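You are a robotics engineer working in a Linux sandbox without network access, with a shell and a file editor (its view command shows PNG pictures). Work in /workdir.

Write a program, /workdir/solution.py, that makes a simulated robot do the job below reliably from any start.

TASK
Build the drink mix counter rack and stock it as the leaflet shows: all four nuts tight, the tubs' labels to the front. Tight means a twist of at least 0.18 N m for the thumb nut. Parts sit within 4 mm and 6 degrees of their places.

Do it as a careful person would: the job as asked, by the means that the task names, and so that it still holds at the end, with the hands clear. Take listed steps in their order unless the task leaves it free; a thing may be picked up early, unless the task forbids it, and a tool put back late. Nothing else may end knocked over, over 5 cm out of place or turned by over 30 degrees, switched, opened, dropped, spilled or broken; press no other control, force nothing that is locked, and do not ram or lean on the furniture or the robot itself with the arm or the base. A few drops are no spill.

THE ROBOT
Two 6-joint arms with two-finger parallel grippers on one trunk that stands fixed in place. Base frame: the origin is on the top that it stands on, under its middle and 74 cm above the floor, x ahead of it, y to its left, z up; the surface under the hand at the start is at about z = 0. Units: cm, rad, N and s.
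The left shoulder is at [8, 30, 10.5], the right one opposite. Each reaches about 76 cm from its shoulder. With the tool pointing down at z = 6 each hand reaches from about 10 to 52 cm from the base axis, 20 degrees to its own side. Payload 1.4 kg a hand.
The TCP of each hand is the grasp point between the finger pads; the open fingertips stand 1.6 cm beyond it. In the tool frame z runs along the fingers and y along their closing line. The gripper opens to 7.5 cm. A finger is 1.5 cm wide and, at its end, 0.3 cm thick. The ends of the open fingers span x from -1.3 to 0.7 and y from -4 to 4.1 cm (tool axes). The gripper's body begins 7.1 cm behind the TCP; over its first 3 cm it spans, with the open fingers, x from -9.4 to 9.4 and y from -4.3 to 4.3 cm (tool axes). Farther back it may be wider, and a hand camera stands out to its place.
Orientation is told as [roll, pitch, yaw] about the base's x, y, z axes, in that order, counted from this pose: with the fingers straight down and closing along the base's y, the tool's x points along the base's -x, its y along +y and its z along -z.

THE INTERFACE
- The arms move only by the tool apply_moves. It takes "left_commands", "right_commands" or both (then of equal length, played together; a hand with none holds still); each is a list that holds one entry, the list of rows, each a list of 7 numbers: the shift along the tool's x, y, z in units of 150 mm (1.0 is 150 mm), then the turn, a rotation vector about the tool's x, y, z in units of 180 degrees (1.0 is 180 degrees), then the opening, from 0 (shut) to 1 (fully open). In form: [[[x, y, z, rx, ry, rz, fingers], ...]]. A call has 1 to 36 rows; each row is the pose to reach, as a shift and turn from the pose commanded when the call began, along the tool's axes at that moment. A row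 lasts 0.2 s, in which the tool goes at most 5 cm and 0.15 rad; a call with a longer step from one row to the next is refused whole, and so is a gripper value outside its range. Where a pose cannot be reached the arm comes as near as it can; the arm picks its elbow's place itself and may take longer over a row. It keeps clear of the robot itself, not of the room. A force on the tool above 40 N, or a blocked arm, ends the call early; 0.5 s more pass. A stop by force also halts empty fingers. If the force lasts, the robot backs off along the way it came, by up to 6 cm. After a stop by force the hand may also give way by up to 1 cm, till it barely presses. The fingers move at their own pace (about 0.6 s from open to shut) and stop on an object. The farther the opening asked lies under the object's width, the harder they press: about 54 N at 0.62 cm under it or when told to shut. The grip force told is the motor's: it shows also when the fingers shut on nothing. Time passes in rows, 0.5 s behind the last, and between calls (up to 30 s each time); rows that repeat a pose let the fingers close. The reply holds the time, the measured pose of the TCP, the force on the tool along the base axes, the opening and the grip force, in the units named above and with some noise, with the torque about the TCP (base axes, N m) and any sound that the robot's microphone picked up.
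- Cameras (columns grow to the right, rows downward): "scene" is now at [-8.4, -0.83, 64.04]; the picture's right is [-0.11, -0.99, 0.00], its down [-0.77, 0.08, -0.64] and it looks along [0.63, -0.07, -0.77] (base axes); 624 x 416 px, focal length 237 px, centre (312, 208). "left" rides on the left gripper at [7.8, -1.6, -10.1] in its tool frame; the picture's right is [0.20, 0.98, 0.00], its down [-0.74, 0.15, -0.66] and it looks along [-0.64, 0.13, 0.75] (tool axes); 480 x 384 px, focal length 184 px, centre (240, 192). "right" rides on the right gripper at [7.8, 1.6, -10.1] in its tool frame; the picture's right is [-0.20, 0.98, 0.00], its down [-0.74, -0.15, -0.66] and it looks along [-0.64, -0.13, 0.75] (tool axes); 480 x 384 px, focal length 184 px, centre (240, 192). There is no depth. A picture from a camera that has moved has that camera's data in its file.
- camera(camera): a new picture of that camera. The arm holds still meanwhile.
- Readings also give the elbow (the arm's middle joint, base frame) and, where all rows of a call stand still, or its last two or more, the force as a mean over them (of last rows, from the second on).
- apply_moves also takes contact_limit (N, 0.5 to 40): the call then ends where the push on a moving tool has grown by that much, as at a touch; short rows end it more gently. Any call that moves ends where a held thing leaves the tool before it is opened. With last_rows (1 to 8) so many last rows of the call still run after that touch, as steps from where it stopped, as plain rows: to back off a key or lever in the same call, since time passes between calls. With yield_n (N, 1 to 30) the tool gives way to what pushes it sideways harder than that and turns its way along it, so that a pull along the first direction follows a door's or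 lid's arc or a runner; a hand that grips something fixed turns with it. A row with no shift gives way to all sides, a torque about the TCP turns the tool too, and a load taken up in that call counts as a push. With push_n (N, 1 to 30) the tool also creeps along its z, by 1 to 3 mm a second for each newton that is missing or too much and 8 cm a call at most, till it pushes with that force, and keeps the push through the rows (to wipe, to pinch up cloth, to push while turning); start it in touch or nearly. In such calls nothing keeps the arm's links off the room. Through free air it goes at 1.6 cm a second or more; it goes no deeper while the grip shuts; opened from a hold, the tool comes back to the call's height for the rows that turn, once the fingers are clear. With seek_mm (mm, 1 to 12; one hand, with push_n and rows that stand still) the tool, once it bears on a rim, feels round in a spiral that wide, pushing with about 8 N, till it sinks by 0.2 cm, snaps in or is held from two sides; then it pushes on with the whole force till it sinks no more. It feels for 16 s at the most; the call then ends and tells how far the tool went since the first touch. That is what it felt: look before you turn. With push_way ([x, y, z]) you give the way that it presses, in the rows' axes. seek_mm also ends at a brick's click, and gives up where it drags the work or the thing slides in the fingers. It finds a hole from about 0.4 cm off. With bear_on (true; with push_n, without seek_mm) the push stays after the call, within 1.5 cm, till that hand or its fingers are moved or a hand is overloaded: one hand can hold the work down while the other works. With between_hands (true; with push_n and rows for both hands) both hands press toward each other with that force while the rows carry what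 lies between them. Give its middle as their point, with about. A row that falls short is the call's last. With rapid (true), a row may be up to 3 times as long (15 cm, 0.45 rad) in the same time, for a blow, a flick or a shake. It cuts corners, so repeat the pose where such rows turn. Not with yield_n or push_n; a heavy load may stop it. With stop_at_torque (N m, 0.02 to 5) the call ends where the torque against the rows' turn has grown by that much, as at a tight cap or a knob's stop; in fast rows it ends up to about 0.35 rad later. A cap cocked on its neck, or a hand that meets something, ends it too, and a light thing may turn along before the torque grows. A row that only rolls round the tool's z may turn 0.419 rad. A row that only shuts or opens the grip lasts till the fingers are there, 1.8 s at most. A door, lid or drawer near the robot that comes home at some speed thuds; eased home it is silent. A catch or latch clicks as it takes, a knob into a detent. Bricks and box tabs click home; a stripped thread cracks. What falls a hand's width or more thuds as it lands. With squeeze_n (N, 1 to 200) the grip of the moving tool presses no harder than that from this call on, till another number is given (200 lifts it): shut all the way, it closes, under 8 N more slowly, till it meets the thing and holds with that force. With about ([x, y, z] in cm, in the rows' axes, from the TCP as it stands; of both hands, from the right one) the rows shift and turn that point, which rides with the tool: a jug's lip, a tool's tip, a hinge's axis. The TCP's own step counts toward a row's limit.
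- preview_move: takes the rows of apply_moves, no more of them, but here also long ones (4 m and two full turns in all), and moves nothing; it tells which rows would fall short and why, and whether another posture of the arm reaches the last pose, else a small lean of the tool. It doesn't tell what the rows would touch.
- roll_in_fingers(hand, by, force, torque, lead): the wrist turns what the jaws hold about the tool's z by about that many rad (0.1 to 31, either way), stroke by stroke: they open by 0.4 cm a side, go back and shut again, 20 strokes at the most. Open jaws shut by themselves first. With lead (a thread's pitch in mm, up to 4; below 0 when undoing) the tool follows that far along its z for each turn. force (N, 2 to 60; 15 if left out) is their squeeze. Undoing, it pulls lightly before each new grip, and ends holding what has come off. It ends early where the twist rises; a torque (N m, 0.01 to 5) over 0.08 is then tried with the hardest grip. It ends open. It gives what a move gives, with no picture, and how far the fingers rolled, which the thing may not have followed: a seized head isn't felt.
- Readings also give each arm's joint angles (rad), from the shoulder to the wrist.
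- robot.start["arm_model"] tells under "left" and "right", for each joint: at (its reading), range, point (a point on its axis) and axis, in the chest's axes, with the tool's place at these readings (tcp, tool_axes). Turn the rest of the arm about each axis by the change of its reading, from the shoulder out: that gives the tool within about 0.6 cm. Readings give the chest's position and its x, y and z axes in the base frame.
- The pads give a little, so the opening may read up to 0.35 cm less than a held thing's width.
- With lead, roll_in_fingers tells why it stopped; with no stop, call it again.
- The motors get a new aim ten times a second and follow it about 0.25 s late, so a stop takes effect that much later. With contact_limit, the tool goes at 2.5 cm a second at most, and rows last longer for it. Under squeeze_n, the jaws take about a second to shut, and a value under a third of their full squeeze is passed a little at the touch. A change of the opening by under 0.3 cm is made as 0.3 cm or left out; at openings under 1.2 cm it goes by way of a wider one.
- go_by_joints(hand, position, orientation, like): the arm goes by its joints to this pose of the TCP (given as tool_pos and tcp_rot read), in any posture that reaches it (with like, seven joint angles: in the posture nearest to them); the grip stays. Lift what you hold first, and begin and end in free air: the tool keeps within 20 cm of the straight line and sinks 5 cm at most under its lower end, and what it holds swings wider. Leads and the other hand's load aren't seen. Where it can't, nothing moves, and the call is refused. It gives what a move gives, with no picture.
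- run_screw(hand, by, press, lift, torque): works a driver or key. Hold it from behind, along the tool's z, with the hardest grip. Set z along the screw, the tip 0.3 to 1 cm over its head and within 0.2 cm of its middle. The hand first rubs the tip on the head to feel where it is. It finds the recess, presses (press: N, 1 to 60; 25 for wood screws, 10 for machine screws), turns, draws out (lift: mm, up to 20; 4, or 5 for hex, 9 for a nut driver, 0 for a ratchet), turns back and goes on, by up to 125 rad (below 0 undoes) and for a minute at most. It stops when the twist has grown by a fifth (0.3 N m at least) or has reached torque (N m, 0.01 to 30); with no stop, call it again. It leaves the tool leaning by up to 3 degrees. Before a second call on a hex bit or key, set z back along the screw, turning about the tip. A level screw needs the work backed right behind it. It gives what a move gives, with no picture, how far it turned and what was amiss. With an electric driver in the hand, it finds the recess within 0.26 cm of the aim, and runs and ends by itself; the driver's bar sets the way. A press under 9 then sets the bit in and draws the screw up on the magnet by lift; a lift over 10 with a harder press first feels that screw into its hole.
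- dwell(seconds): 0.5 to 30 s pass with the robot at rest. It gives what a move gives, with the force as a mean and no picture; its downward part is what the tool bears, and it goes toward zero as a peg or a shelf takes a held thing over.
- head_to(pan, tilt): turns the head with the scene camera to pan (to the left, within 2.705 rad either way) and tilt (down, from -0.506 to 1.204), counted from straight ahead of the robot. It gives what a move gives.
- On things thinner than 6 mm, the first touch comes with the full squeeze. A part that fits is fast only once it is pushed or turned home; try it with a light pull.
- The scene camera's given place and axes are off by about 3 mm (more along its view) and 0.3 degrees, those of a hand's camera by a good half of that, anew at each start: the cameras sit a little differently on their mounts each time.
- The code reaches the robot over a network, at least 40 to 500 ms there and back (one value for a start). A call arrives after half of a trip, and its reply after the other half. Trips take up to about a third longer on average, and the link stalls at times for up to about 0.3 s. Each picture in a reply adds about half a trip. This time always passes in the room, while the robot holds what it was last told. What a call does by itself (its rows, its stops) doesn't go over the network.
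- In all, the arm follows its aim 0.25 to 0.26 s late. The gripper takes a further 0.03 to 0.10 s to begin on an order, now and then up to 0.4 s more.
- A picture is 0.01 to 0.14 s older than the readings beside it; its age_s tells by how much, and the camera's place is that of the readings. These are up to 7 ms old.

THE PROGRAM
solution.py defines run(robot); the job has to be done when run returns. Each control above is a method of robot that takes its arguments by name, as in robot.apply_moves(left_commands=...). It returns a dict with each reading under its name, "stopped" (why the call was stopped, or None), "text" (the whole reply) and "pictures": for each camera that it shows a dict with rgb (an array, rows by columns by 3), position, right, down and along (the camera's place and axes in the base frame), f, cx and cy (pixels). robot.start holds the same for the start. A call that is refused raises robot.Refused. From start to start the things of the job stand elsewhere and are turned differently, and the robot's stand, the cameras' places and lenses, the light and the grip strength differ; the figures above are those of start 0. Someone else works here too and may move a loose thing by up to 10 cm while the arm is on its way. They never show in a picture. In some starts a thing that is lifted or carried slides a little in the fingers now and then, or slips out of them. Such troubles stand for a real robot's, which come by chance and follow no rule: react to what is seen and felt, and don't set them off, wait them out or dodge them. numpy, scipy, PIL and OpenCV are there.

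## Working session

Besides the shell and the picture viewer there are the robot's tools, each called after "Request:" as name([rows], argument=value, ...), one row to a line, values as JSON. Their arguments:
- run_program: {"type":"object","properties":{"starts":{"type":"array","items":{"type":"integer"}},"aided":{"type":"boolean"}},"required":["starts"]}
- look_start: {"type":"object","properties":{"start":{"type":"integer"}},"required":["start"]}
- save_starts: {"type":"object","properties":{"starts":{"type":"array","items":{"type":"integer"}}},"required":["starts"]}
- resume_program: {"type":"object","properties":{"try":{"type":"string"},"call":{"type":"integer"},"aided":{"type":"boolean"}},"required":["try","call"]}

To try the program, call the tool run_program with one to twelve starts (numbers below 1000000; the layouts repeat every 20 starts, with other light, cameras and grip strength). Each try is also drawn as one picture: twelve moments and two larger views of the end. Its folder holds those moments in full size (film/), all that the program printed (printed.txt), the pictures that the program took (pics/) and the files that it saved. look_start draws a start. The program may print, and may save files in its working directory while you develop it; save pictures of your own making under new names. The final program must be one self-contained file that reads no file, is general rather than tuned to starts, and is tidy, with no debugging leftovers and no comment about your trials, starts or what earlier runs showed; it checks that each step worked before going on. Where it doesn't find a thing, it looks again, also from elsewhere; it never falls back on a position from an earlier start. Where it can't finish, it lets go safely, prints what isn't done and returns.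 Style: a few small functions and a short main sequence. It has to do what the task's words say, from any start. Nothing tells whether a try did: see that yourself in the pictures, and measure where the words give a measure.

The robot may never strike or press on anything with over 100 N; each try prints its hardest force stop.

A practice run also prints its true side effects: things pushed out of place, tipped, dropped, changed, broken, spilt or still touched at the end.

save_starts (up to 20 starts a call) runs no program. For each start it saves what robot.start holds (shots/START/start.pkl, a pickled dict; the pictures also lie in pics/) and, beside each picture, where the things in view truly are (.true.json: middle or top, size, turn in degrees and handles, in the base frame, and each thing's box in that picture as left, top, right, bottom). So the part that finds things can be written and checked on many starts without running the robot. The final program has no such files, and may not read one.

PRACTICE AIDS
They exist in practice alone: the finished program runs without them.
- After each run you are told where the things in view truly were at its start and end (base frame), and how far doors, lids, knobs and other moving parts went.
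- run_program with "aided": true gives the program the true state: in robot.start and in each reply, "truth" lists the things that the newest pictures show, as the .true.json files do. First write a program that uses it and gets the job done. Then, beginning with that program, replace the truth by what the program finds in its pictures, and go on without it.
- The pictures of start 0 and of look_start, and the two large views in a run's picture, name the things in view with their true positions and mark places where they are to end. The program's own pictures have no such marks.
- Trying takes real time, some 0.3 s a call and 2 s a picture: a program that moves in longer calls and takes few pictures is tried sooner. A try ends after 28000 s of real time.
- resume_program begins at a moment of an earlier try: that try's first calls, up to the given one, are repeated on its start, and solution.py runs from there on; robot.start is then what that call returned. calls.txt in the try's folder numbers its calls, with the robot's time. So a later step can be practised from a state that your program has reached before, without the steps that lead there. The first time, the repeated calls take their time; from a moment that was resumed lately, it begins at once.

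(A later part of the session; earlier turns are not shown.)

Request:
run_program(starts=[5012,5013,5014,5015,5016,5017,5018,5019,5020,5021,5022,5023])

```text
start 5012: the program ran to its end; ended at 3200 s after 1549 calls; force stops 0; side effects: none; picture: runs/053_start5012/film.png
truly, at the start (base frame, cm): counter rack base middle [25.2, -8.6, 1.3], turned -156.0 degrees; side frame middle [43.0, 21.0, 10.7], turned -89.0 degrees; side frame middle [43.2, 15.8, 10.7], turned -89.0 degrees; header sign middle [42.9, 26.2, 4.6], turned 1.0 degrees; small shelf middle [32.2, -28.1, 0.9], turned -3.0 degrees; orange drink mix tub middle [47.8, 5.6, 3.1], turned -67.0 degrees; orange drink mix tub middle [47.1, -18.8, 3.1], turned -51.0 degrees; orange drink mix tub middle [50.0, -26.4, 3.1], turned -106.0 degrees; small shelf middle [26.7, -38.9, 0.9], turned 8.0 degrees; lemon drink mix tub middle [49.2, -2.4, 3.1], turned 81.0 degrees; lemon drink mix tub middle [47.0, -11.1, 3.1], turned -100.0 degrees; lemon drink mix tub middle [53.0, -34.0, 3.1], turned -54.0 degrees; thumb nut middle [17.2, 19.9, 0.8], turned -120.0 degrees; thumb nut middle [23.6, 20.0, 0.8], turned -75.0 degrees; thumb nut middle [34.7, 9.1, 0.8], turned -92.0 degrees; thumb nut middle [17.9, 9.1, 0.8], turned -64.0 degrees
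truly, at the end (base frame, cm): counter rack base middle [20.4, -1.7, 1.3], turned -91.0 degrees; side frame middle [20.8, 9.0, 10.7], turned -91.0 degrees; side frame middle [20.4, -12.4, 10.7], turned -91.0 degrees; header sign middle [28.2, -1.7, 20.0], turned -91.0 degrees; small shelf middle [23.1, -1.8, 12.1], turned 89.0 degrees; orange drink mix tub middle [15.8, -1.4, 8.1], turned -91.0 degrees; orange drink mix tub middle [15.8, -7.1, 8.1], turned -93.0 degrees; orange drink mix tub middle [23.4, -1.7, 14.7], turned -91.0 degrees; small shelf middle [15.9, -1.6, 5.5], turned 89.0 degrees; lemon drink mix tub middle [23.5, 3.5, 14.7], turned -92.0 degrees; lemon drink mix tub middle [23.2, -7.2, 14.7], turned -93.0 degrees; lemon drink mix tub middle [15.9, 3.7, 8.1], turned -91.0 degrees; thumb nut middle [16.0, 9.1, 5.7], turned 175.0 degrees; thumb nut middle [23.4, 8.9, 12.3], turned 150.0 degrees; thumb nut middle [15.6, -12.3, 5.7], turned -149.0 degrees; thumb nut middle [23.0, -12.4, 12.3], turned -113.0 degrees
A trouble in look_around: not all parts are to be found.
A trouble in look_around: not all parts are to be found.
A trouble in look_around: not all parts are to be found.
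A trouble in look_around: not all parts are to be found.
A trouble in look_around: the orange tub is not to be found.

start 5013: the program ran to its end; ended at 2126 s after 1259 calls; force stops 0; side effects: none; picture: runs/053_start5013/film.png
truly, at the start (base frame, cm): counter rack base middle [23.9, 3.2, 1.3], turned 7.0 degrees; side frame middle [41.9, 30.8, 10.7], turned -98.0 degrees; side frame middle [41.1, 25.6, 10.7], turned -98.0 degrees; header sign middle [42.6, 35.9, 4.6], turned -8.0 degrees; small shelf middle [18.6, -14.7, 0.9], turned -10.0 degrees; orange drink mix tub middle [45.9, 14.4, 3.1], turned -80.0 degrees; orange drink mix tub middle [41.4, -15.1, 3.1], turned -95.0 degrees; orange drink mix tub middle [50.6, -13.6, 3.1], turned -94.0 degrees; small shelf middle [27.2, -27.7, 0.9], turned -12.0 degrees; lemon drink mix tub middle [49.2, 6.3, 3.1], turned -134.0 degrees; lemon drink mix tub middle [48.4, -4.5, 3.1], turned -69.0 degrees; lemon drink mix tub middle [49.7, -23.9, 3.1], turned -26.0 degrees; thumb nut middle [20.3, 35.6, 0.8], turned -101.0 degrees; thumb nut middle [16.8, 19.7, 0.8], turned -111.0 degrees; thumb nut middle [30.3, 18.9, 0.8], turned -77.0 degrees; thumb nut middle [24.1, 19.5, 0.8], turned -77.0 degrees
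truly, at the end (base frame, cm): counter rack base middle [23.0, 5.6, 1.3], turned -88.0 degrees; side frame middle [22.8, 16.3, 10.7], turned -88.0 degrees; side frame middle [23.7, -5.1, 10.7], turned -88.0 degrees; header sign middle [30.9, 6.1, 20.0], turned -88.0 degrees; small shelf middle [18.4, 5.3, 5.5], turned 92.0 degrees; orange drink mix tub middle [18.7, 0.2, 8.1], turned -86.0 degrees; orange drink mix tub middle [18.5, 5.4, 8.1], turned -85.0 degrees; orange drink mix tub middle [18.2, 10.9, 8.1], turned -86.0 degrees; small shelf middle [25.8, 5.7, 12.1], turned 92.0 degrees; lemon drink mix tub middle [26.1, 0.3, 14.7], turned -89.0 degrees; lemon drink mix tub middle [25.8, 5.7, 14.7], turned -85.0 degrees; lemon drink mix tub middle [25.8, 11.2, 14.7], turned -89.0 degrees; thumb nut middle [18.0, 16.1, 5.7], turned 64.0 degrees; thumb nut middle [26.3, -5.0, 12.3], turned 84.0 degrees; thumb nut middle [18.9, -5.3, 5.7], turned 84.0 degrees; thumb nut middle [25.4, 16.4, 12.3], turned -8.0 degrees

start 5014: the program ran to its end; ended at 2021 s after 1134 calls; force stops 0; side effects: none; picture: runs/053_start5014/film.png
truly, at the start (base frame, cm): counter rack base middle [29.1, -18.4, 1.3], turned -97.0 degrees; side frame middle [42.0, 9.1, 10.7], turned -99.0 degrees; side frame middle [41.1, 4.0, 10.7], turned -99.0 degrees; header sign middle [42.8, 14.2, 4.6], turned -9.0 degrees; small shelf middle [31.2, -37.2, 0.9], turned 2.0 degrees; orange drink mix tub middle [50.8, -5.8, 3.1], turned -13.0 degrees; orange drink mix tub middle [46.5, -29.0, 3.1], turned -13.0 degrees; orange drink mix tub middle [50.4, -36.3, 3.1], turned -110.0 degrees; small shelf middle [27.8, -47.5, 0.9], turned 2.0 degrees; lemon drink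 mix tub middle [48.8, -14.3, 3.1], turned -116.0 degrees; lemon drink mix tub middle [49.1, -22.3, 3.1], turned -90.0 degrees; thumb nut middle [23.1, 17.3, 0.8], turned -21.0 degrees; thumb nut middle [17.8, 11.5, 0.8], turned -56.0 degrees; thumb nut middle [15.3, 0.5, 0.8], turned -62.0 degrees; thumb nut middle [25.7, 1.5, 0.8], turned -105.0 degrees; green spray bottle middle [28.9, 48.2, 5.9], turned -90.0 degrees
truly, at the end (base frame, cm): counter rack base middle [18.9, 0.3, 1.3], turned -89.0 degrees; side frame middle [18.9, 10.9, 10.7], turned -89.0 degrees; side frame middle [19.3, -10.4, 10.7], turned -89.0 degrees; header sign middle [26.7, 0.5, 20.0], turned -89.0 degrees; small shelf middle [21.7, 0.3, 12.1], turned 91.0 degrees; orange drink mix tub middle [14.5, -5.2, 8.1], turned -90.0 degrees; orange drink mix tub middle [14.3, 5.7, 8.1], turned -89.0 degrees; orange drink mix tub middle [14.4, 0.0, 8.1], turned -91.0 degrees; small shelf middle [14.2, 0.1, 5.5], turned 91.0 degrees; lemon drink mix tub middle [21.7, 0.2, 14.7], turned -87.0 degrees; lemon drink mix tub middle [22.0, -5.0, 14.7], turned -90.0 degrees; lemon drink mix tub middle [21.7, 5.7, 14.7], turned -91.0 degrees; thumb nut middle [21.5, 11.0, 12.3], turned -106.0 degrees; thumb nut middle [14.1, 10.8, 5.7], turned -37.0 degrees; thumb nut middle [14.5, -10.5, 5.7], turned -33.0 degrees; thumb nut middle [21.9, -10.3, 12.3], turned 148.0 degrees
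A trouble in fit_shelf: the shelf has been moved.
A trouble in fit_sign: the sign does not sit right.
A trouble in stock: the right arm was stopped on its way: stopped in row 16 (right hand): the held thing left the tool; the commanded pose is now the measured one.

start 5015: the program ran to its end; ended at 2031 s after 1068 calls; force stops 0; side effects: none; picture: runs/053_start5015/film.png
truly, at the start (base frame, cm): counter rack base middle [25.2, -13.6, 1.3], turned -97.0 degrees; side frame middle [36.1, 16.8, 10.7], turned -119.0 degrees; side frame middle [33.6, 12.3, 10.7], turned -119.0 degrees; header sign middle [38.7, 21.4, 4.6], turned -29.0 degrees; small shelf middle [28.1, -32.2, 0.9], turned -2.0 degrees; orange drink mix tub middle [40.8, 1.5, 3.1], turned -97.0 degrees; orange drink mix tub middle [42.9, -23.7, 3.1], turned -39.0 degrees; orange drink mix tub middle [44.7, -32.0, 3.1], turned -90.0 degrees; small shelf middle [25.8, -41.6, 0.9], turned 5.0 degrees; lemon drink mix tub middle [45.3, -8.3, 3.1], turned -126.0 degrees; lemon drink mix tub middle [44.0, -16.1, 3.1], turned -79.0 degrees; lemon drink mix tub middle [44.9, -43.6, 3.1], turned -38.0 degrees; thumb nut middle [12.0, 11.7, 0.8], turned -82.0 degrees; thumb nut middle [8.1, 6.2, 0.8], turned -57.0 degrees; thumb nut middle [15.8, 3.9, 0.8], turned -108.0 degrees; thumb nut middle [20.6, 6.9, 0.8], turned -91.0 degrees
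truly, at the end (base frame, cm): counter rack base middle [18.5, -2.8, 1.3], turned -91.0 degrees; side frame middle [18.9, 7.9, 10.7], turned -91.0 degrees; side frame middle [18.6, -13.4, 10.7], turned -91.0 degrees; header sign middle [26.3, -2.8, 20.0], turned -91.0 degrees; small shelf middle [21.3, -2.9, 12.1], turned 89.0 degrees; orange drink mix tub middle [14.1, -2.7, 8.1], turned -90.0 degrees; orange drink mix tub middle [14.1, 2.7, 8.1], turned -90.0 degrees; orange drink mix tub middle [14.1, -8.2, 8.1], turned -92.0 degrees; small shelf middle [13.9, -2.8, 5.5], turned 89.0 degrees; lemon drink mix tub middle [21.3, -2.9, 14.7], turned -88.0 degrees; lemon drink mix tub middle [21.4, -8.4, 14.7], turned -92.0 degrees; lemon drink mix tub middle [21.5, 2.5, 14.7], turned -91.0 degrees; thumb nut middle [21.5, 7.8, 12.3], turned -155.0 degrees; thumb nut middle [21.2, -13.5, 12.3], turned 48.0 degrees; thumb nut middle [13.8, -13.4, 5.7], turned -56.0 degrees; thumb nut middle [14.1, 8.0, 5.7], turned -178.0 degrees

start 5016: the program ran to its end; ended at 2242 s after 1136 calls; force stops 0; side effects: none; picture: runs/053_start5016/film.png
truly, at the start (base frame, cm): counter rack base middle [31.7, -9.0, 1.3], turned -91.0 degrees; side frame middle [43.3, 17.8, 10.7], turned -86.0 degrees; side frame middle [43.7, 12.6, 10.7], turned -86.0 degrees; header sign middle [42.9, 23.0, 4.6], turned 4.0 degrees; small shelf middle [31.5, -27.9, 0.9], turned 1.0 degrees; orange drink mix tub middle [49.7, 3.5, 3.1], turned -69.0 degrees; orange drink mix tub middle [48.1, -19.3, 3.1], turned -31.0 degrees; orange drink mix tub middle [48.4, -28.0, 3.1], turned -110.0 degrees; small shelf middle [30.2, -36.1, 0.9], turned 3.0 degrees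; lemon drink mix tub middle [50.2, -4.4, 3.1], turned -137.0 degrees; lemon drink mix tub middle [46.2, -12.2, 3.1], turned -80.0 degrees; lemon drink mix tub middle [53.5, -38.1, 3.1], turned 30.0 degrees; thumb nut middle [18.3, 22.5, 0.8], turned -81.0 degrees; thumb nut middle [14.1, 11.5, 0.8], turned -80.0 degrees; thumb nut middle [28.3, 18.6, 0.8], turned -78.0 degrees; thumb nut middle [24.9, 10.4, 0.8], turned -111.0 degrees
truly, at the end (base frame, cm): counter rack base middle [20.5, 2.8, 1.3], turned -90.0 degrees; side frame middle [20.7, 13.5, 10.7], turned -90.0 degrees; side frame middle [20.8, -7.9, 10.7], turned -90.0 degrees; header sign middle [28.3, 3.0, 20.0], turned -90.0 degrees; small shelf middle [15.8, 2.7, 5.5], turned 90.0 degrees; orange drink mix tub middle [15.9, 2.9, 8.1], turned -89.0 degrees; orange drink mix tub middle [16.0, 8.2, 8.1], turned -90.0 degrees; orange drink mix tub middle [16.2, -2.6, 8.1], turned -91.0 degrees; small shelf middle [23.4, 2.8, 12.1], turned 90.0 degrees; lemon drink mix tub middle [23.5, -2.6, 14.7], turned -91.0 degrees; lemon drink mix tub middle [23.3, 2.9, 14.7], turned -88.0 degrees; lemon drink mix tub middle [23.4, 8.0, 14.7], turned -90.0 degrees; thumb nut middle [15.9, 13.4, 5.7], turned 100.0 degrees; thumb nut middle [16.0, -8.0, 5.7], turned 25.0 degrees; thumb nut middle [23.3, 13.5, 12.3], turned -81.0 degrees; thumb nut middle [23.4, -7.9, 12.3], turned 100.0 degrees
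A trouble in stock: the orange tub does not sit right.

start 5017: the program ran to its end; ended at 2210 s after 1134 calls; force stops 0; side effects: none; picture: runs/053_start5017/film.png
truly, at the start (base frame, cm): counter rack base middle [29.8, -18.6, 1.3], turned -86.0 degrees; side frame middle [41.3, 7.7, 10.7], turned -101.0 degrees; side frame middle [40.3, 2.6, 10.7], turned -101.0 degrees; header sign middle [42.3, 12.8, 4.6], turned -11.0 degrees; small shelf middle [26.6, -39.3, 0.9], turned 1.0 degrees; orange drink mix tub middle [46.4, -6.4, 3.1], turned -62.0 degrees; orange drink mix tub middle [49.4, -29.2, 3.1], turned -41.0 degrees; orange drink mix tub middle [44.0, -39.6, 3.1], turned -90.0 degrees; small shelf middle [32.7, -49.7, 0.9], turned -3.0 degrees; lemon drink mix tub middle [48.0, -14.0, 3.1], turned -130.0 degrees; lemon drink mix tub middle [46.2, -21.5, 3.1], turned -65.0 degrees; lemon drink mix tub middle [52.7, -49.7, 3.1], turned 10.0 degrees; thumb nut middle [15.4, 14.5, 0.8], turned -80.0 degrees; thumb nut middle [23.1, 9.0, 0.8], turned -121.0 degrees; thumb nut middle [16.2, -9.3, 0.8], turned -96.0 degrees; thumb nut middle [22.8, 0.3, 0.8], turned -17.0 degrees
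truly, at the end (base frame, cm): counter rack base middle [18.9, 0.1, 1.3], turned -90.0 degrees; side frame middle [19.1, 10.8, 10.7], turned -90.0 degrees; side frame middle [19.3, -10.6, 10.7], turned -90.0 degrees; header sign middle [26.8, 0.0, 20.0], turned 90.0 degrees; small shelf middle [14.4, 0.1, 5.5], turned 90.0 degrees; orange drink mix tub middle [14.3, 0.1, 8.1], turned -91.0 degrees; orange drink mix tub middle [14.6, 5.5, 8.1], turned -90.0 degrees; orange drink mix tub middle [22.0, -5.3, 14.7], turned -90.0 degrees; small shelf middle [21.7, 0.1, 12.1], turned 91.0 degrees; lemon drink mix tub middle [21.8, 0.1, 14.7], turned -89.0 degrees; lemon drink mix tub middle [14.5, -5.4, 8.1], turned -91.0 degrees; lemon drink mix tub middle [21.8, 5.6, 14.7], turned -90.0 degrees; thumb nut middle [21.7, 10.8, 12.3], turned -149.0 degrees; thumb nut middle [14.3, 10.7, 5.7], turned -175.0 degrees; thumb nut middle [21.9, -10.6, 12.3], turned -95.0 degrees; thumb nut middle [14.5, -10.6, 5.7], turned -121.0 degrees

start 5018: the program ran to its end; ended at 2216 s after 1212 calls; force stops 0; side effects: none; picture: runs/053_start5018/film.png
truly, at the start (base frame, cm): counter rack base middle [28.2, -8.1, 1.3], turned -84.0 degrees; side frame middle [41.9, 20.1, 10.7], turned -103.0 degrees; side frame middle [40.7, 15.0, 10.7], turned -103.0 degrees; header sign middle [43.0, 25.2, 4.6], turned -13.0 degrees; small shelf middle [29.2, -27.9, 0.9], turned 2.0 degrees; orange drink mix tub middle [43.3, 6.4, 3.1], turned -85.0 degrees; orange drink mix tub middle [47.9, -19.0, 3.1], turned -35.0 degrees; orange drink mix tub middle [51.4, -30.7, 3.1], turned -88.0 degrees; small shelf middle [33.5, -37.8, 0.9], turned 4.0 degrees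; lemon drink mix tub middle [49.1, -4.0, 3.1], turned -102.0 degrees; lemon drink mix tub middle [51.7, -12.2, 3.1], turned -87.0 degrees; lemon drink mix tub middle [62.0, -35.9, 3.1], turned 39.0 degrees; thumb nut middle [25.2, 27.3, 0.8], turned -118.0 degrees; thumb nut middle [20.9, 20.8, 0.8], turned -52.0 degrees; thumb nut middle [20.5, 10.1, 0.8], turned -66.0 degrees; thumb nut middle [13.7, -4.1, 0.8], turned -125.0 degrees
truly, at the end (base frame, cm): counter rack base middle [21.2, 0.0, 1.3], turned -90.0 degrees; side frame middle [21.4, 10.7, 10.7], turned -90.0 degrees; side frame middle [21.5, -10.7, 10.7], turned -90.0 degrees; header sign middle [29.1, 0.1, 20.0], turned -90.0 degrees; small shelf middle [16.6, 0.0, 5.5], turned 90.0 degrees; orange drink mix tub middle [16.5, 0.0, 8.1], turned -89.0 degrees; orange drink mix tub middle [16.4, 5.3, 8.1], turned -88.0 degrees; orange drink mix tub middle [16.7, -5.3, 8.1], turned -88.0 degrees; small shelf middle [24.0, 0.0, 12.1], turned 90.0 degrees; lemon drink mix tub middle [24.1, 0.0, 14.7], turned -91.0 degrees; lemon drink mix tub middle [24.2, -5.4, 14.7], turned -91.0 degrees; lemon drink mix tub middle [24.1, 5.5, 14.7], turned -89.0 degrees; thumb nut middle [24.0, 10.7, 12.3], turned 152.0 degrees; thumb nut middle [16.6, 10.7, 5.7], turned -36.0 degrees; thumb nut middle [16.7, -10.7, 5.7], turned 178.0 degrees; thumb nut middle [24.1, -10.6, 12.3], turned 132.0 degrees
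A trouble in stock: the orange tub does not sit right.
A trouble in stock: the orange tub does not sit right.

start 5019: the program ran to its end; ended at 2379 s after 1103 calls; force stops 0; side effects: none; picture: runs/053_start5019/film.png
truly, at the start (base frame, cm): counter rack base middle [24.0, -7.0, 1.3], turned -168.0 degrees; side frame middle [40.8, 20.4, 10.7], turned -120.0 degrees; side frame middle [38.2, 15.9, 10.7], turned -120.0 degrees; header sign middle [43.4, 24.9, 4.6], turned -30.0 degrees; small shelf middle [30.8, -28.8, 0.9], turned 11.0 degrees; orange drink mix tub middle [48.8, 3.7, 3.1], turned -76.0 degrees; orange drink mix tub middle [44.7, -19.1, 3.1], turned -21.0 degrees; orange drink mix tub middle [49.0, -30.8, 3.1], turned -115.0 degrees; small shelf middle [29.6, -39.7, 0.9], turned -176.0 degrees; lemon drink mix tub middle [49.1, -4.2, 3.1], turned 176.0 degrees; lemon drink mix tub middle [46.1, -11.1, 3.1], turned -74.0 degrees; lemon drink mix tub middle [58.0, -40.9, 3.1], turned 55.0 degrees; thumb nut middle [14.7, 14.4, 0.8], turned 171.0 degrees; thumb nut middle [22.2, 21.9, 0.8], turned -85.0 degrees; thumb nut middle [22.1, 16.2, 0.8], turned -118.0 degrees; thumb nut middle [17.3, 9.5, 0.8], turned -79.0 degrees
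truly, at the end (base frame, cm): counter rack base middle [21.3, 2.1, 1.3], turned -92.0 degrees; side frame middle [21.8, 12.8, 10.7], turned -92.0 degrees; side frame middle [21.2, -8.6, 10.7], turned -91.0 degrees; header sign middle [29.1, 2.0, 20.0], turned -92.0 degrees; small shelf middle [24.1, 2.0, 12.1], turned 89.0 degrees; orange drink mix tub middle [16.7, 2.3, 8.1], turned -93.0 degrees; orange drink mix tub middle [16.8, 7.3, 8.1], turned -90.0 degrees; orange drink mix tub middle [16.7, -3.2, 8.1], turned -92.0 degrees; small shelf middle [16.7, 2.2, 5.5], turned -92.0 degrees; lemon drink mix tub middle [24.1, -3.4, 14.7], turned -92.0 degrees; lemon drink mix tub middle [24.1, 2.1, 14.7], turned -91.0 degrees; lemon drink mix tub middle [24.4, 7.4, 14.7], turned -92.0 degrees; thumb nut middle [16.4, -8.5, 5.7], turned 81.0 degrees; thumb nut middle [17.0, 12.9, 5.7], turned 110.0 degrees; thumb nut middle [24.4, 12.7, 12.3], turned 78.0 degrees; thumb nut middle [23.8, -8.6, 12.3], turned 70.0 degrees
A trouble in fit_shelf: the right hand was stopped: stopped in row 4 (right hand): the held thing left the tool; the commanded pose is now the measured one.

start 5020: the program ran to its end; ended at 2077 s after 1068 calls; force stops 0; side effects: none; picture: runs/053_start5020/film.png
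truly, at the start (base frame, cm): counter rack base middle [30.5, -19.2, 1.3], turned -87.0 degrees; side frame middle [42.7, 11.4, 10.7], turned -98.0 degrees; side frame middle [42.0, 6.2, 10.7], turned -98.0 degrees; header sign middle [43.4, 16.5, 4.6], turned -8.0 degrees; small shelf middle [33.6, -38.0, 0.9], turned 0.0 degrees; orange drink mix tub middle [45.5, -4.6, 3.1], turned -54.0 degrees; orange drink mix tub middle [49.0, -29.0, 3.1], turned -50.0 degrees; orange drink mix tub middle [50.5, -36.5, 3.1], turned -105.0 degrees; small shelf middle [31.1, -46.7, 0.9], turned 4.0 degrees; lemon drink mix tub middle [48.9, -13.2, 3.1], turned -133.0 degrees; lemon drink mix tub middle [49.7, -20.4, 3.1], turned -77.0 degrees; lemon drink mix tub middle [49.5, -49.1, 3.1], turned 76.0 degrees; thumb nut middle [17.5, 16.0, 0.8], turned -64.0 degrees; thumb nut middle [26.5, 8.9, 0.8], turned -77.0 degrees; thumb nut middle [18.0, 2.3, 0.8], turned -60.0 degrees; thumb nut middle [28.7, -2.2, 0.8], turned -77.0 degrees
truly, at the end (base frame, cm): counter rack base middle [19.8, -0.1, 1.3], turned -90.0 degrees; side frame middle [20.0, 10.6, 10.7], turned -90.0 degrees; side frame middle [20.1, -10.7, 10.7], turned -90.0 degrees; header sign middle [27.6, 0.1, 20.0], turned -90.0 degrees; small shelf middle [22.6, -0.1, 12.1], turned 90.0 degrees; orange drink mix tub middle [15.4, -5.5, 8.1], turned -91.0 degrees; orange drink mix tub middle [15.3, 5.0, 8.1], turned -91.0 degrees; orange drink mix tub middle [15.3, -0.3, 8.1], turned -88.0 degrees; small shelf middle [15.2, -0.1, 5.5], turned 90.0 degrees; lemon drink mix tub middle [22.5, 0.1, 14.7], turned -88.0 degrees; lemon drink mix tub middle [22.8, -5.4, 14.7], turned -90.0 degrees; lemon drink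 mix tub middle [22.6, 5.3, 14.7], turned -90.0 degrees; thumb nut middle [22.6, 10.6, 12.3], turned -168.0 degrees; thumb nut middle [15.2, 10.6, 5.7], turned -172.0 degrees; thumb nut middle [22.7, -10.7, 12.3], turned -82.0 degrees; thumb nut middle [15.3, -10.8, 5.7], turned -106.0 degrees
A trouble in stock: the orange tub does not sit right.

start 5021: the program ran to its end; ended at 2491 s after 1108 calls; force stops 0; side effects: none; picture: runs/053_start5021/film.png
truly, at the start (base frame, cm): counter rack base middle [32.7, -8.0, 1.3], turned -90.0 degrees; side frame middle [40.7, 16.3, 10.7], turned -93.0 degrees; side frame middle [40.4, 11.1, 10.7], turned -93.0 degrees; header sign middle [41.0, 21.5, 4.6], turned -3.0 degrees; small shelf middle [30.5, -31.2, 0.9], turned 180.0 degrees; orange drink mix tub middle [47.9, 3.6, 3.1], turned -64.0 degrees; orange drink mix tub middle [49.4, -20.2, 3.1], turned -22.0 degrees; orange drink mix tub middle [50.4, -27.5, 3.1], turned -32.0 degrees; small shelf middle [31.8, -40.3, 0.9], turned 1.0 degrees; lemon drink mix tub middle [48.8, -4.5, 3.1], turned -130.0 degrees; lemon drink mix tub middle [48.6, -12.4, 3.1], turned -82.0 degrees; lemon drink mix tub middle [58.1, -32.2, 3.1], turned 16.0 degrees; thumb nut middle [11.8, 22.2, 0.8], turned -57.0 degrees; thumb nut middle [19.5, 21.7, 0.8], turned 104.0 degrees; thumb nut middle [26.6, 13.5, 0.8], turned -74.0 degrees; thumb nut middle [11.2, -0.6, 0.8], turned -172.0 degrees
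truly, at the end (base frame, cm): counter rack base middle [19.1, -2.9, 1.3], turned -90.0 degrees; side frame middle [19.4, 7.8, 10.7], turned -90.0 degrees; side frame middle [19.3, -13.5, 10.7], turned -90.0 degrees; header sign middle [26.9, -2.8, 20.0], turned -90.0 degrees; small shelf middle [14.6, -2.9, 5.5], turned -90.0 degrees; orange drink mix tub middle [14.6, -3.0, 8.1], turned -92.0 degrees; orange drink mix tub middle [14.7, -8.4, 8.1], turned -89.0 degrees; orange drink mix tub middle [52.9, -1.9, 2.1], turned -21.0 degrees; small shelf middle [21.9, -2.9, 12.1], turned 89.0 degrees; lemon drink mix tub middle [21.9, -8.4, 14.7], turned -91.0 degrees; lemon drink mix tub middle [21.8, -2.9, 14.7], turned -91.0 degrees; lemon drink mix tub middle [22.1, 2.5, 14.7], turned -91.0 degrees; thumb nut middle [22.0, 7.8, 12.3], turned 128.0 degrees; thumb nut middle [14.6, 7.8, 5.7], turned -103.0 degrees; thumb nut middle [21.9, -13.5, 12.3], turned -92.0 degrees; thumb nut middle [14.5, -13.5, 5.7], turned -172.0 degrees
A trouble in fit_shelf: the right arm was stopped on its way: stopped in row 5 (right hand): the held thing left the tool; the commanded pose is now the measured one.
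A trouble in stock: the right arm was stopped on its way: stopped in row 11 (right hand): the held thing left the tool; the commanded pose is now the measured one.
A trouble in stock: neither hand can take the orange tub to its place.
A trouble in stock: neither hand can take the orange tub to its place.
A trouble in stock: neither hand can take the orange tub to its place.
A trouble in stock: neither hand can take the orange tub to its place.
A trouble in stock: neither hand can take the orange tub to its place.
A trouble in stock: neither hand can take the orange tub to its place.
A trouble in stock: neither hand can take the orange tub to its place.
A trouble in stock: neither hand can take the orange tub to its place.
A trouble in stock: neither hand can take the orange tub to its place.
A trouble in stock: neither hand can take the orange tub to its place.
A trouble in stock: neither hand can take the orange tub to its place.
A trouble in stock: neither hand can take the orange tub to its place.
A trouble in stock: neither hand can take the orange tub to its place.
A trouble in stock: neither hand can take the orange tub to its place.
Stopped, as neither hand can take the orange tub to its place. Not done: orange tub 3, the last check.

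start 5022: the program ran to its end; ended at 2051 s after 1104 calls; force stops 0; side effects: none; picture: runs/053_start5022/film.png
truly, at the start (base frame, cm): counter rack base middle [27.9, -20.9, 1.3], turned 8.0 degrees; side frame middle [41.8, 9.4, 10.7], turned -97.0 degrees; side frame middle [41.2, 4.2, 10.7], turned -97.0 degrees; header sign middle [42.5, 14.5, 4.6], turned -7.0 degrees; small shelf middle [33.7, -38.4, 0.9], turned -5.0 degrees; orange drink mix tub middle [40.5, -5.0, 3.1], turned -83.0 degrees; orange drink mix tub middle [47.9, -29.0, 3.1], turned -35.0 degrees; orange drink mix tub middle [53.7, -38.4, 3.1], turned -97.0 degrees; small shelf middle [24.1, -49.2, 0.9], turned -4.0 degrees; lemon drink mix tub middle [49.1, -8.7, 3.1], turned -124.0 degrees; lemon drink mix tub middle [49.8, -18.7, 3.1], turned -60.0 degrees; lemon drink mix tub middle [55.0, -48.1, 3.1], turned -29.0 degrees; thumb nut middle [22.1, 19.1, 0.8], turned -100.0 degrees; thumb nut middle [18.2, 4.6, 0.8], turned -83.0 degrees; thumb nut middle [18.7, -2.0, 0.8], turned -67.0 degrees; thumb nut middle [25.3, 1.2, 0.8], turned -165.0 degrees
truly, at the end (base frame, cm): counter rack base middle [19.5, -0.1, 1.3], turned -88.0 degrees; side frame middle [19.4, 10.5, 10.7], turned -88.0 degrees; side frame middle [20.1, -10.8, 10.7], turned -88.0 degrees; header sign middle [27.3, 0.2, 20.0], turned -88.0 degrees; small shelf middle [22.3, -0.1, 12.1], turned 92.0 degrees; orange drink mix tub middle [15.0, -0.5, 8.1], turned -88.0 degrees; orange drink mix tub middle [15.1, -5.7, 8.1], turned -87.0 degrees; orange drink mix tub middle [14.6, 5.1, 8.1], turned -90.0 degrees; small shelf middle [14.9, -0.3, 5.5], turned 92.0 degrees;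 lemon drink mix tub middle [22.2, 0.0, 14.7], turned -88.0 degrees; lemon drink mix tub middle [22.5, -5.5, 14.7], turned -89.0 degrees; lemon drink mix tub middle [22.2, 5.4, 14.7], turned -88.0 degrees; thumb nut middle [14.6, 10.4, 5.7], turned 83.0 degrees; thumb nut middle [21.9, 10.6, 12.3], turned 160.0 degrees; thumb nut middle [22.7, -10.7, 12.3], turned 135.0 degrees; thumb nut middle [15.3, -10.9, 5.7], turned 63.0 degrees
A trouble in stock: the orange tub does not sit right.

start 5023: the program ran to its end; ended at 2337 s after 1244 calls; force stops 0; side effects: none; picture: runs/053_start5023/film.png
truly, at the start (base frame, cm): counter rack base middle [28.5, -19.1, 1.3], turned -85.0 degrees; side frame middle [43.1, 6.6, 10.7], turned -97.0 degrees; side frame middle [42.5, 1.5, 10.7], turned -97.0 degrees; header sign middle [43.8, 11.8, 4.6], turned -7.0 degrees; small shelf middle [25.5, -38.2, 0.9], turned -2.0 degrees; orange drink mix tub middle [48.0, -6.5, 3.1], turned -65.0 degrees; orange drink mix tub middle [50.0, -29.1, 3.1], turned -48.0 degrees; orange drink mix tub middle [45.3, -36.9, 3.1], turned -96.0 degrees; small shelf middle [33.2, -47.2, 0.9], turned 3.0 degrees; lemon drink mix tub middle [48.0, -14.0, 3.1], turned -130.0 degrees; lemon drink mix tub middle [50.7, -21.0, 3.1], turned -84.0 degrees; thumb nut middle [22.2, 16.0, 0.8], turned -91.0 degrees; thumb nut middle [20.4, 4.6, 0.8], turned 175.0 degrees; thumb nut middle [12.9, -1.8, 0.8], turned -93.0 degrees; thumb nut middle [22.8, -2.0, 0.8], turned -117.0 degrees; green spray bottle middle [28.9, 48.2, 5.9], turned -90.0 degrees
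truly, at the end (base frame, cm): counter rack base middle [20.1, -3.0, 1.3], turned -90.0 degrees; side frame middle [20.4, 7.7, 10.7], turned -90.0 degrees; side frame middle [20.4, -13.7, 10.7], turned -90.0 degrees; header sign middle [28.0, -2.9, 20.0], turned -90.0 degrees; small shelf middle [23.1, -3.0, 12.1], turned 90.0 degrees; orange drink mix tub middle [15.5, -3.0, 8.1], turned -90.0 degrees; orange drink mix tub middle [15.7, 2.3, 8.1], turned -89.0 degrees; orange drink mix tub middle [15.6, -8.5, 8.1], turned -90.0 degrees; small shelf middle [15.6, -3.1, 5.5], turned 90.0 degrees; lemon drink mix tub middle [22.9, -3.0, 14.7], turned -88.0 degrees; lemon drink mix tub middle [23.1, -8.2, 14.7], turned -90.0 degrees; lemon drink mix tub middle [23.0, 2.2, 14.7], turned -90.0 degrees; thumb nut middle [15.6, 7.7, 5.7], turned 113.0 degrees; thumb nut middle [23.0, 7.7, 12.3], turned 26.0 degrees; thumb nut middle [23.0, -13.7, 12.3], turned -114.0 degrees; thumb nut middle [15.6, -13.7, 5.7], turned 54.0 degrees
A trouble in set_base: the right arm was stopped on its way: stopped in row 1 (right hand): the held thing left the tool; the commanded pose is now the measured one.
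A trouble in fit_frame: the frame is not at its place.
A trouble in fit_shelf: the shelf has been moved.
A trouble in stock: the right arm was stopped on its way: stopped in row 26 (right hand): the held thing left the tool; the commanded pose is now the measured one.
```

```bash
cd /workdir && cat src/e_find.py src/j_tubs.py; ls runs/053_start5012 runs/053_start5012/pics | head -30
```

```text
# ---------------------------------------------------------------- finding the parts

def grid(*axes):
    return np.array(list(itertools.product(*axes)), float)


def ring(radius, z, count=8):
    return np.array([(radius * np.cos(a), radius * np.sin(a), z) for a in np.arange(count) * 2 * np.pi / count])


# Ranges of log(red / green), log(blue / green), log(green) and of a hue that tells yellow from orange, each counted
# from the table's.
TINTS = {"grey": ((-0.2, -0.03), (0.07, 0.4), (-0.15, 0.9)), "dark": ((-0.3, 0), (0.05, 0.45), (-3, -0.1)),
         "white": ((-0.12, 0.03), (0.04, 0.3), (0.2, 1.2)), "teal": ((-2, -0.2), (-0.1, 0.4), (-1.5, 0.3)),
         "brass": ((0.02, 0.4), (-3, -0.35), (-1.3, 0.8)),
         "lemon": ((-0.12, 0.3), (-3, -0.3), (-0.6, 1), (-1, 0.01)),
         "orange": ((0.1, 0.9), (-3, -0.3), (-1.2, 0.8), (0.01, 1))}
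IN_HOLDER = [("frame", shift(5.2, 0, PLATE)), ("frame", shift(0, 0, PLATE)),
             ("sign", planar(-5.2, 0, np.pi / 2, PLATE))]
PLAY_IN_SLOT = {"frame": spread((0.1, 0.15, 0.03), (0.2, 1.2, 0.5)), "sign": spread((0.4, 0.1, 0.03), (2, 0.2, 0.4))}
# For each kind: a tint, points that show it, and their weight. Points of negative weight must not show it.
# A round part is taken to have its -y toward the camera.
PATCHES = {
    "base": [("grey", grid((-8, -4, 0, 4, 8), (-8, -4, 0, 4, 8.5), [PLATE]), 0.6),
             ("dark", grid((-SPAN, SPAN), range(-7, 9, 3), [1.8]), 0.4),
             ("grey", grid((-8, -4, 0, 4, 8), (-11.5, 12), [PLATE]), -0.3)],
    "holder": [("teal", grid([-5.2], range(-11, 12, 2), (3.5, 7.5)), 0.5),
               ("dark", np.r_[grid((0, 5.2), [7.6], range(4, 20, 3)), grid((0, 5.2), range(-7, 8, 3), [3])], 0.5)],
    "shelf": [("white", grid(np.linspace(-11.7, 11.7, 9), (-1.7, 0, 1.7), [0.6]), 1),
              ("white", np.r_[grid((-10.5, 0, 10.5), (-4, 4), [0.4]), grid((-14, 14), (-2, 0, 2), [0.4])], -0.7)],
    **{flavour: [(flavour, grid((-1.3, 0, 1.3), [-1.9], (4.8, 5.3, 5.8)), 0.7), (flavour, ring(1.3, TUB_HEIGHT), 0.3),
                 (flavour, grid((-3.2, 3.2), (-1, 1), (4, 6)), -0.5)] for flavour in ("lemon", "orange")},
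    "nut": [("brass", ring(0.8, 1.3), 1), ("brass", ring(2.4, 1), -0.8)],
    "frame": [("dark", np.r_[grid([0], range(-7, 9, 3), [0.9]), grid([0], [7.6], range(3, 19, 3)),
                             grid([0], [0.2], (3, 6, 9)), [(0, -7, 2.7), (0, -3, 2.7), (0, 4, 9.3)]], 1),
              ("dark", np.r_[grid([0], [4], (4, 6, 13, 17)), grid([0], (-4, 10.5), (7, 10))], -0.5)],
}
LOOSE = {"base": [None], "holder": [None], "shelf": [None] * 2, "tub": ["lemon", "orange"] * 3, "nut": [None] * 4}
FARTHEST = {"base": 50, "holder": 56, "shelf": 52, "tub": 66, "nut": 54, "frame": 60, "sign": 60}
CONVINCING = {"base": 1.1, "holder": 1.25, "shelf": 1.05, "tub": 1.25, "nut": 1.6, "frame": 1.25}
TABLE = grid(np.arange(-3, 71, 0.6), np.arange(-60, 58, 0.6), [0])


class Colours:
    """A view's colours, counted from those of the table, and where the arms hide it. Known parts have no tint."""

    def __init__(self, world, view, known=()):
        self.view, self.to_camera = view, inv(view.owner.camera_pose())
        hulls = [carry(self.to_camera @ thing.pose(), thing.shape.middles) for thing in known]
        self.unexplained = view.open_part([hull for hull in hulls if hull[:, 2].min() > 3], 3)
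        arms = np.uint8(~view.free)
        for ball in world.balls_in(view):
            centre = carry(self.to_camera, ball[:3])
            if centre[2] > ball[3]:
                cv2.circle(arms, np.int32(view.project(centre)), int(view.focal * ball[3] / centre[2]), 1, -1)
        self.free = arms == 0
        red, green, blue = np.log(view.smooth + 6).transpose(2, 0, 1)
        self.logs = np.dstack([red - green, blue - green, green, red - green + 0.2 * (blue - green)])
        values, shown = self.at(self.logs, grid(range(0, 52), range(-40, 40), [0]))
        if shown.any():
            self.logs -= np.median(values[shown], axis=0)
        self.glint = (view.smooth[..., :2].min(2) > 235) & (blue < green - 0.04) & (self.logs[..., 2] > 0.15)
        self.logs[..., 2] += 0.2 * (view.smooth.min(2) > 250)

    def at(self, image, points):
        """The image's values at these points of the room, and which of them show."""
        points = carry(self.to_camera, points)
        index = self.view.index(self.view.project(points))
        return image[index], self.free[index] & (points[..., 2] > 3)

    def tint(self, name):
        low, high = np.array(TINTS[name]).T
        logs = self.logs[..., :len(low)]
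        tinted = ((logs > low) & (logs < high)).all(2) | self.glint & (name == "brass")
        return cv2.GaussianBlur(np.float32(tinted & self.unexplained), (0, 0), 0.7)

    def outline_fits(self, shape, poses):
        """From 0 to 1: how well the shape's edges lie on the picture's at each of these poses."""
        poses, fits = self.to_camera @ poses, np.zeros(len(poses))
        eyes = -np.einsum("nij,ni->nj", poses[:, :3, :3], poses[:, :3, 3])
        sides = np.round(1.5 * eyes / norm(eyes, axis=1, keepdims=True)) @ (1, 5, 25)
        for group in (sides == side for side in np.unique(sides)):
            eye = eyes[group].mean(0)
            middles, halves = shape.edges(eye)
            some = RANDOM.permutation(np.flatnonzero(~shape.hides(eye, middles)))[:80]
            points, ends = (carry_each(poses[group], p[some]) for p in (middles, middles + halves))
            pixels = self.view.project(points)
            cap = self.view.focal * (0.5 if shape.round else 1) / norm(points, axis=2)
            fits[group] = 1 - self.view.mismatch(pixels, self.view.project(ends) - pixels, cap + 1)
        return fits

    def poses_to_try(self, thing, places, rest):
        if thing.shape.round and abs(rest[2, 2]) > 0.99:
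            x, y, _ = (self.view.owner.camera_pose()[:3, 3] - places).T
            yaws = np.arctan2(x, -y)
        else:
            if thing.kind != "nut":
                places = places[np.unique(np.round(places / 1.3), axis=0, return_index=True)[1]]
            yaws = np.arange(0, 180 if thing.kind in ("base", "shelf") else 360, 15 if thing.shape.round else 7.5) * DEG
            places, yaws = np.repeat(places, len(yaws), 0), np.tile(yaws, len(places))
        poses = planar_each(*places.T[:2], yaws) @ resting(thing.shape, rest)
        poses[:, 2, 3] += places[:, 2]
        return poses

    def likely_poses(self, thing, places, rest):
        """The poses at these places that suit the part best by colour and outline, with their colour's score."""
        poses, scores = self.poses_to_try(thing, places, rest), 0
        for name, points, weight in PATCHES[thing.flavour or thing.kind]:
            values, shown = self.at(self.tint(name), carry_each(poses, points))
            scores += weight * np.where(shown, values, 0.3).mean(1)
        best = np.argsort(-scores)[:min(8000, (scores > 0.3).sum())]
        poses, scores = poses[best], scores[best]
        merits, marks = scores + 1.5 * self.outline_fits(thing.shape, poses), carry_each(poses, grid([0], [0], (0, 5)))
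        for _ in range(10 if upright(rest) else 5):
            if merits.any():
                best = merits.argmax()
                yield poses[best], scores[best]
                merits[norm(marks - marks[best], axis=2).max(1) < 2.5] = 0

    def front_shows(self, base):
        """Above zero if the orange edge lies where the base's front is taken to be."""
        redness = []
        for side in (-1, 1):
            points = grid(range(-11, 12), side * np.arange(9.1, 10, 0.2), [0.7]).reshape(23, -1, 3)
            values, shown = self.at(self.logs[..., 0] - 0.3 * self.logs[..., 1], carry(base.pose(), points))
            redness.append(np.median(np.where(shown, values, 0.1).max(1)))
        return redness[0] - redness[1]


def free_places(world, thing, within, anyhow):
    """Where the part may lie: on the table, or if it may have fallen anyhow, on the other parts' floors too."""
    others = [t for t in world.things if not t.lost and not t.rides_on(thing)]
    floors = [carry(t.pose(), grid(*map(np.arange, t.shape.low[0, :2], t.shape.high[0, :2], (0.6, 0.6)),
                                   set(t.shape.high[:2, 2])))
              for t in others if anyhow and t.kind in ("base", "holder", "shelf")]
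    places = np.concatenate([TABLE, *floors])
    places = places[norm(places[:, :2] - thing.place()[:2], axis=1) < within]
    places = places[places[:, 0] < FARTHEST[thing.kind] + 12 * anyhow]
    places = places[(world.right_end - 6 < places[:, 1]) & (places[:, 1] < world.left_end + 6)]
    for place in thing.ruled_out:
        places = places[norm(places[:, :2] - place[:2], axis=1) > 2]
    for other in others:
        places = places[other.shape.distance(carry(inv(other.pose()), places + [0, 0, 1])) > 0.9]
    if "leaflet" in world.fixtures:
        x, y, _ = (places - world.fixtures["leaflet"][1][:3, 3]).T
        places = places[(x < 1.5) | (abs(y) > 21)]
    return places


def is_apart(world, thing):
    """Whether the part lies clear of the others of its kind."""
    core = carry(thing.pose(), (thing.shape.points + thing.shape.centre) / 2)
    others = [t for t in world.all(thing.kind) if t is not thing and not t.lost]
    return all(t.shape.distance(carry(inv(t.pose()), core)).min() > 0.2 for t in others)


def search(world, view, thing, within=np.inf, needed=FITS, anyhow=False):
    """Tells if a loose part is found at most that far from its last place. With anyhow, it may have fallen."""
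    places = free_places(world, thing, within, anyhow)
    rests = RESTS[thing.kind] + LEANING.get(thing.kind, []) if anyhow else RESTS[thing.kind][:1]
    alike = ("nut", "tub", "holder") if thing.kind == "nut" else ("nut", "tub")
    known = [t for t in world.things if anyhow and t.kind in alike and t is not thing and not t.lost]
    colours, sight, belief = Colours(world, view, known), world.sight(view), world.belief
    group, last = [t for t in world.things if t.rides_on(thing)], thing.pose()
    before, results = (belief.means(), belief.cov.copy(), thing.parent, thing.missing), []
    for guess, score in [found for rest in rests if len(places) for found in colours.likely_poses(thing, places, rest)]:
        if results and score < max(results)[0] - 1.1 - 2 * anyhow:
            continue
        if thing.kind == "base" and guess[:2, 0] @ last[:2, 0] < 0:
            guess = guess @ turn(z=np.pi)
        thing.put(None, guess, ON_TABLE * [2, 2, 1, 1, 1, 2.5] if flat(guess) else TUMBLED)
        thing.missing = False
        if not flat(guess):
            thing.rest_on(carry(guess, thing.shape.middles)[:, 2].min())
        seen = fit(belief, sight, group, needed).get(thing)
        merit = score + seen.quality + anyhow * seen.evidence() if seen and seen.fits and seen.count > 25 else 0
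        if merit > CONVINCING[thing.kind] + 0.2 * anyhow and is_apart(world, thing):
            merit += 0.05 * (abs(lean_of(guess) - lean_of(last)) < 0.3) if thing.shape.round else 0.25 * upright(guess)
            merit -= 0.01 * anyhow * norm(guess[:2, 3] - last[:2, 3])
            results.append((merit, len(results), belief.means(), belief.cov))
        belief.set_means(before[0])
        belief.cov, thing.parent, thing.missing = before[1].copy(), *before[2:]
    if results:
        *_, means, belief.cov = max(results)
        belief.set_means(means)
        back = inv(thing.mean) @ last
        if thing.shape.round:
            thing.mean = thing.mean @ turn(z=np.arctan2(back[1, 0] - back[0, 1], back[0, 0] + back[1, 1]))
        thing.parent, thing.missing, thing.placed, thing.confirmed, thing.clues = None, False, False, False, 0.0
        thing.play = ON_TABLE if flat(thing.pose()) else TUMBLED
    return bool(results)


def survey(world, things, anyhow=False):
    """Searches for these parts with the scene camera, also turning the head. Returns those not found."""
    pan, tilt = world.robot.start["head pan, tilt"] + RANDOM.normal(size=2) * 0.1 * (world.troubles > 0)
    for more_pan, more_tilt in ((0, 0), (-0.4, -0.1), (0.4, 0)):
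        world.robot.head_to(pan=pan + more_pan, tilt=min(tilt + more_tilt, 1.2))
        view = world.view(world.head)
        world.study(view)
        things = [thing for thing in things if not search(world, view, thing, anyhow=anyhow)]
        if not things:
            break
    return things


def expect_parts(world):
    """Enters the parts of the job, all still missing."""
    for kind, flavours in LOOSE.items():
        for flavour in flavours:
            world.add(kind, np.eye(4), flavour=flavour)
    for kind, local in IN_HOLDER:
        world.add(kind, local, PLAY_IN_SLOT[kind], world.the("holder")).missing = False


def find_bounds(world, colours):
    """Marks the leaflet that leans behind the tubs, and the neighbours' things on either side, as being in the way."""
    places = np.array([t.place() for t in world.things if not t.lost])
    world.right_end, world.left_end = places[:, 1].min() - 7, max(41, places[:, 1].max() + 7)
    xs, middle = np.arange(44, 62, 0.5), world.the("base").place()[1] + 3
    strip = grid(xs, middle + np.arange(-18, 19), [0]).reshape(len(xs), -1, 3)
    paleness = colours.at(colours.logs[..., 1:3].sum(2), strip)[0]
    foot = xs[np.median(paleness[3:] - paleness[:-3], axis=1).argmax()]
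    world.fixtures["leaflet"] = LEAFLET, shift(foot - 1, middle) @ turn(y=22 * DEG)
    world.fence(world.right_end, world.left_end)


# A tub's wall by bearing from the middle of its label and by height, and where that wall is printed white.
BEARING, HEIGHT = np.meshgrid(np.arange(0.5, 360), np.arange(0.9, 4.2, 0.2))
WALL = np.dstack([2.1 * np.sin(BEARING * DEG), -2.1 * np.cos(BEARING * DEG), HEIGHT])
WHITE = (abs(BEARING - 180) > 129) | (abs(BEARING - 123.5) < 35.5) & (abs(HEIGHT - 2.53) < 1.33)


def read_label(world, view, tub):
    """Adds to the tub's clues how badly each of its turns explains the picture, and turns it to the best."""
    T, camera = tub.pose(), view.owner.camera_pose()
    points, outward = carry(T, WALL), (WALL * [1, 1, 0] / 2.1) @ T[:3, :3].T
    rays = camera[:3, 3] - points
    distance, pixels = norm(rays, axis=2), view.project(carry(inv(camera), points))
    facing = (rays * outward).sum(2) / distance
    shown = (facing > 0.2) & view.free[view.index(pixels)]
    if shown.sum() < 200 or distance.mean() > 40:
        return
    shown[shown] = ~hidden(camera[:3, 3], (points + 0.15 * outward)[shown], world.solids(), world.balls_in(view))
    rgb = cv2.remap(np.float32(view.rgb), np.float32(pixels), None, cv2.INTER_LINEAR) + 5
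    white = np.clip((rgb[..., 2] / rgb[..., :2].max(2) - 0.35) / 0.5, 0, 1)
    against = shown * facing * np.minimum(1, 22 / distance) ** 3 * (1 - 2 * white)
    tub.clues = tub.clues + np.fft.irfft(np.fft.rfft(against) * np.fft.rfft(WHITE).conj()).mean(0)
    best = int(gaussian_filter1d(tub.clues, 2, mode="wrap").argmin())
    tub.mean, tub.clues = tub.mean @ turn(z=best * DEG), np.roll(tub.clues - tub.clues[best], -best)


def label_doubt(tub):
    """By how many degrees the tub's turn may be off."""
    return abs(np.arange(-180, 180))[np.roll(tub.clues * np.ones(360), 180) < 0.6].max()


# ---------------------------------------------------------------- the tubs

STOCK = {"upper": "lemon", "lower": "orange"}
IN_POCKET = spread((0.13, 0.13, 0.015), (0.2, 0.2, 1))


def pocket(world, level, place):
    """The pose of a tub that stands in that pocket with its label to the front."""
    shelf = across(*[stud(world, side, level)[:3, 3] for side in (-1, 1)])
    return shelf @ shift(place * POCKET, 0, SHELF_FLOOR)


def find_label(world, tub):
    """Looks at the tub's wall, if need be from several sides, till its turn is known well enough to plan by."""
    for facing in ((-0.9, 0, 0.4), (-0.3, 0.9, 0.4), (-0.3, -0.9, 0.4)):
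        if label_doubt(tub) > 25:
            look_at(world, tub, facing)


def watch_tub(world, arm, tub, goal):
    """Brings the other hand's camera to the front of the pocket, best where it sees the tub swing in the fingers."""
    front, closing = -goal[:3, 1], (goal @ inv(tub.mean))[:3, 1]
    along = closing * np.sign(closing @ (front - [0, arm.sign, 0]))
    watch(world, arm, carry(goal, np.r_[ring(2.2, 2), ring(2.2, 7)]), front + along + [0, 0, 1])


def centre_in_pocket(world, arm, tub, goal):
    """Moves the held tub, just clear of the floor, till it hangs straight over the middle of its pocket."""
    for _ in range(7):
        arm.settle(shift(z=0.15) @ goal() @ inv(tub.mean), 0.1)
        check_load(world, arm, tub)
        miss = offset(tub, goal())
        log("   floor", miss / spread(1, 1))
        if norm(miss[:3]) > 0.9 or norm(miss[:2]) < 0.12 and miss[2] < 0.3 and norm(miss[3:]) < 1.5 * DEG:
            break
    if norm(miss[:3]) > 0.6:
        raise Trouble(f"the {tub} does not go down into its pocket")


def stock(world, level, place):
    """Sets a tub of the right flavour into that pocket, with its label to the front."""
    def goal():
        return pocket(world, level, place)

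    def way(height):
        return shift(z=height + 1.4) @ goal()

    if (tub := world.at("tub", goal())) and tub.placed:
        return
    tubs = world.loose("tub", STOCK[level])
    for tub in tubs:
        find_label(world, tub)
    _, tub, arm, _, _ = pick(world, tubs, [(goal(), 0)])
    carry_over(world, arm, tub, lambda: way(0), 0)
    watch_tub(world, arm, tub, goal())
    enter(world, arm, tub, way, (0, 0, 0), 1.1, 0.7)
    centre_in_pocket(world, arm, tub, goal)
    leave(world, arm, tub, goal(), IN_POCKET)
runs/053_start5012:
calls.txt
film
film.png
pics
printed.txt
solution.py

runs/053_start5012/pics:
000_left.json
000_left.png
000_right.json
000_right.png
000_scene.json
000_scene.png
008_scene.json
008_scene.png
011_scene.json
011_scene.png
013_scene.json
013_scene.png
014_scene.json
014_scene.png
019_left.json
019_left.png
021_left.json
021_left.png
024_left.json
024_left.png
027_left.json
```

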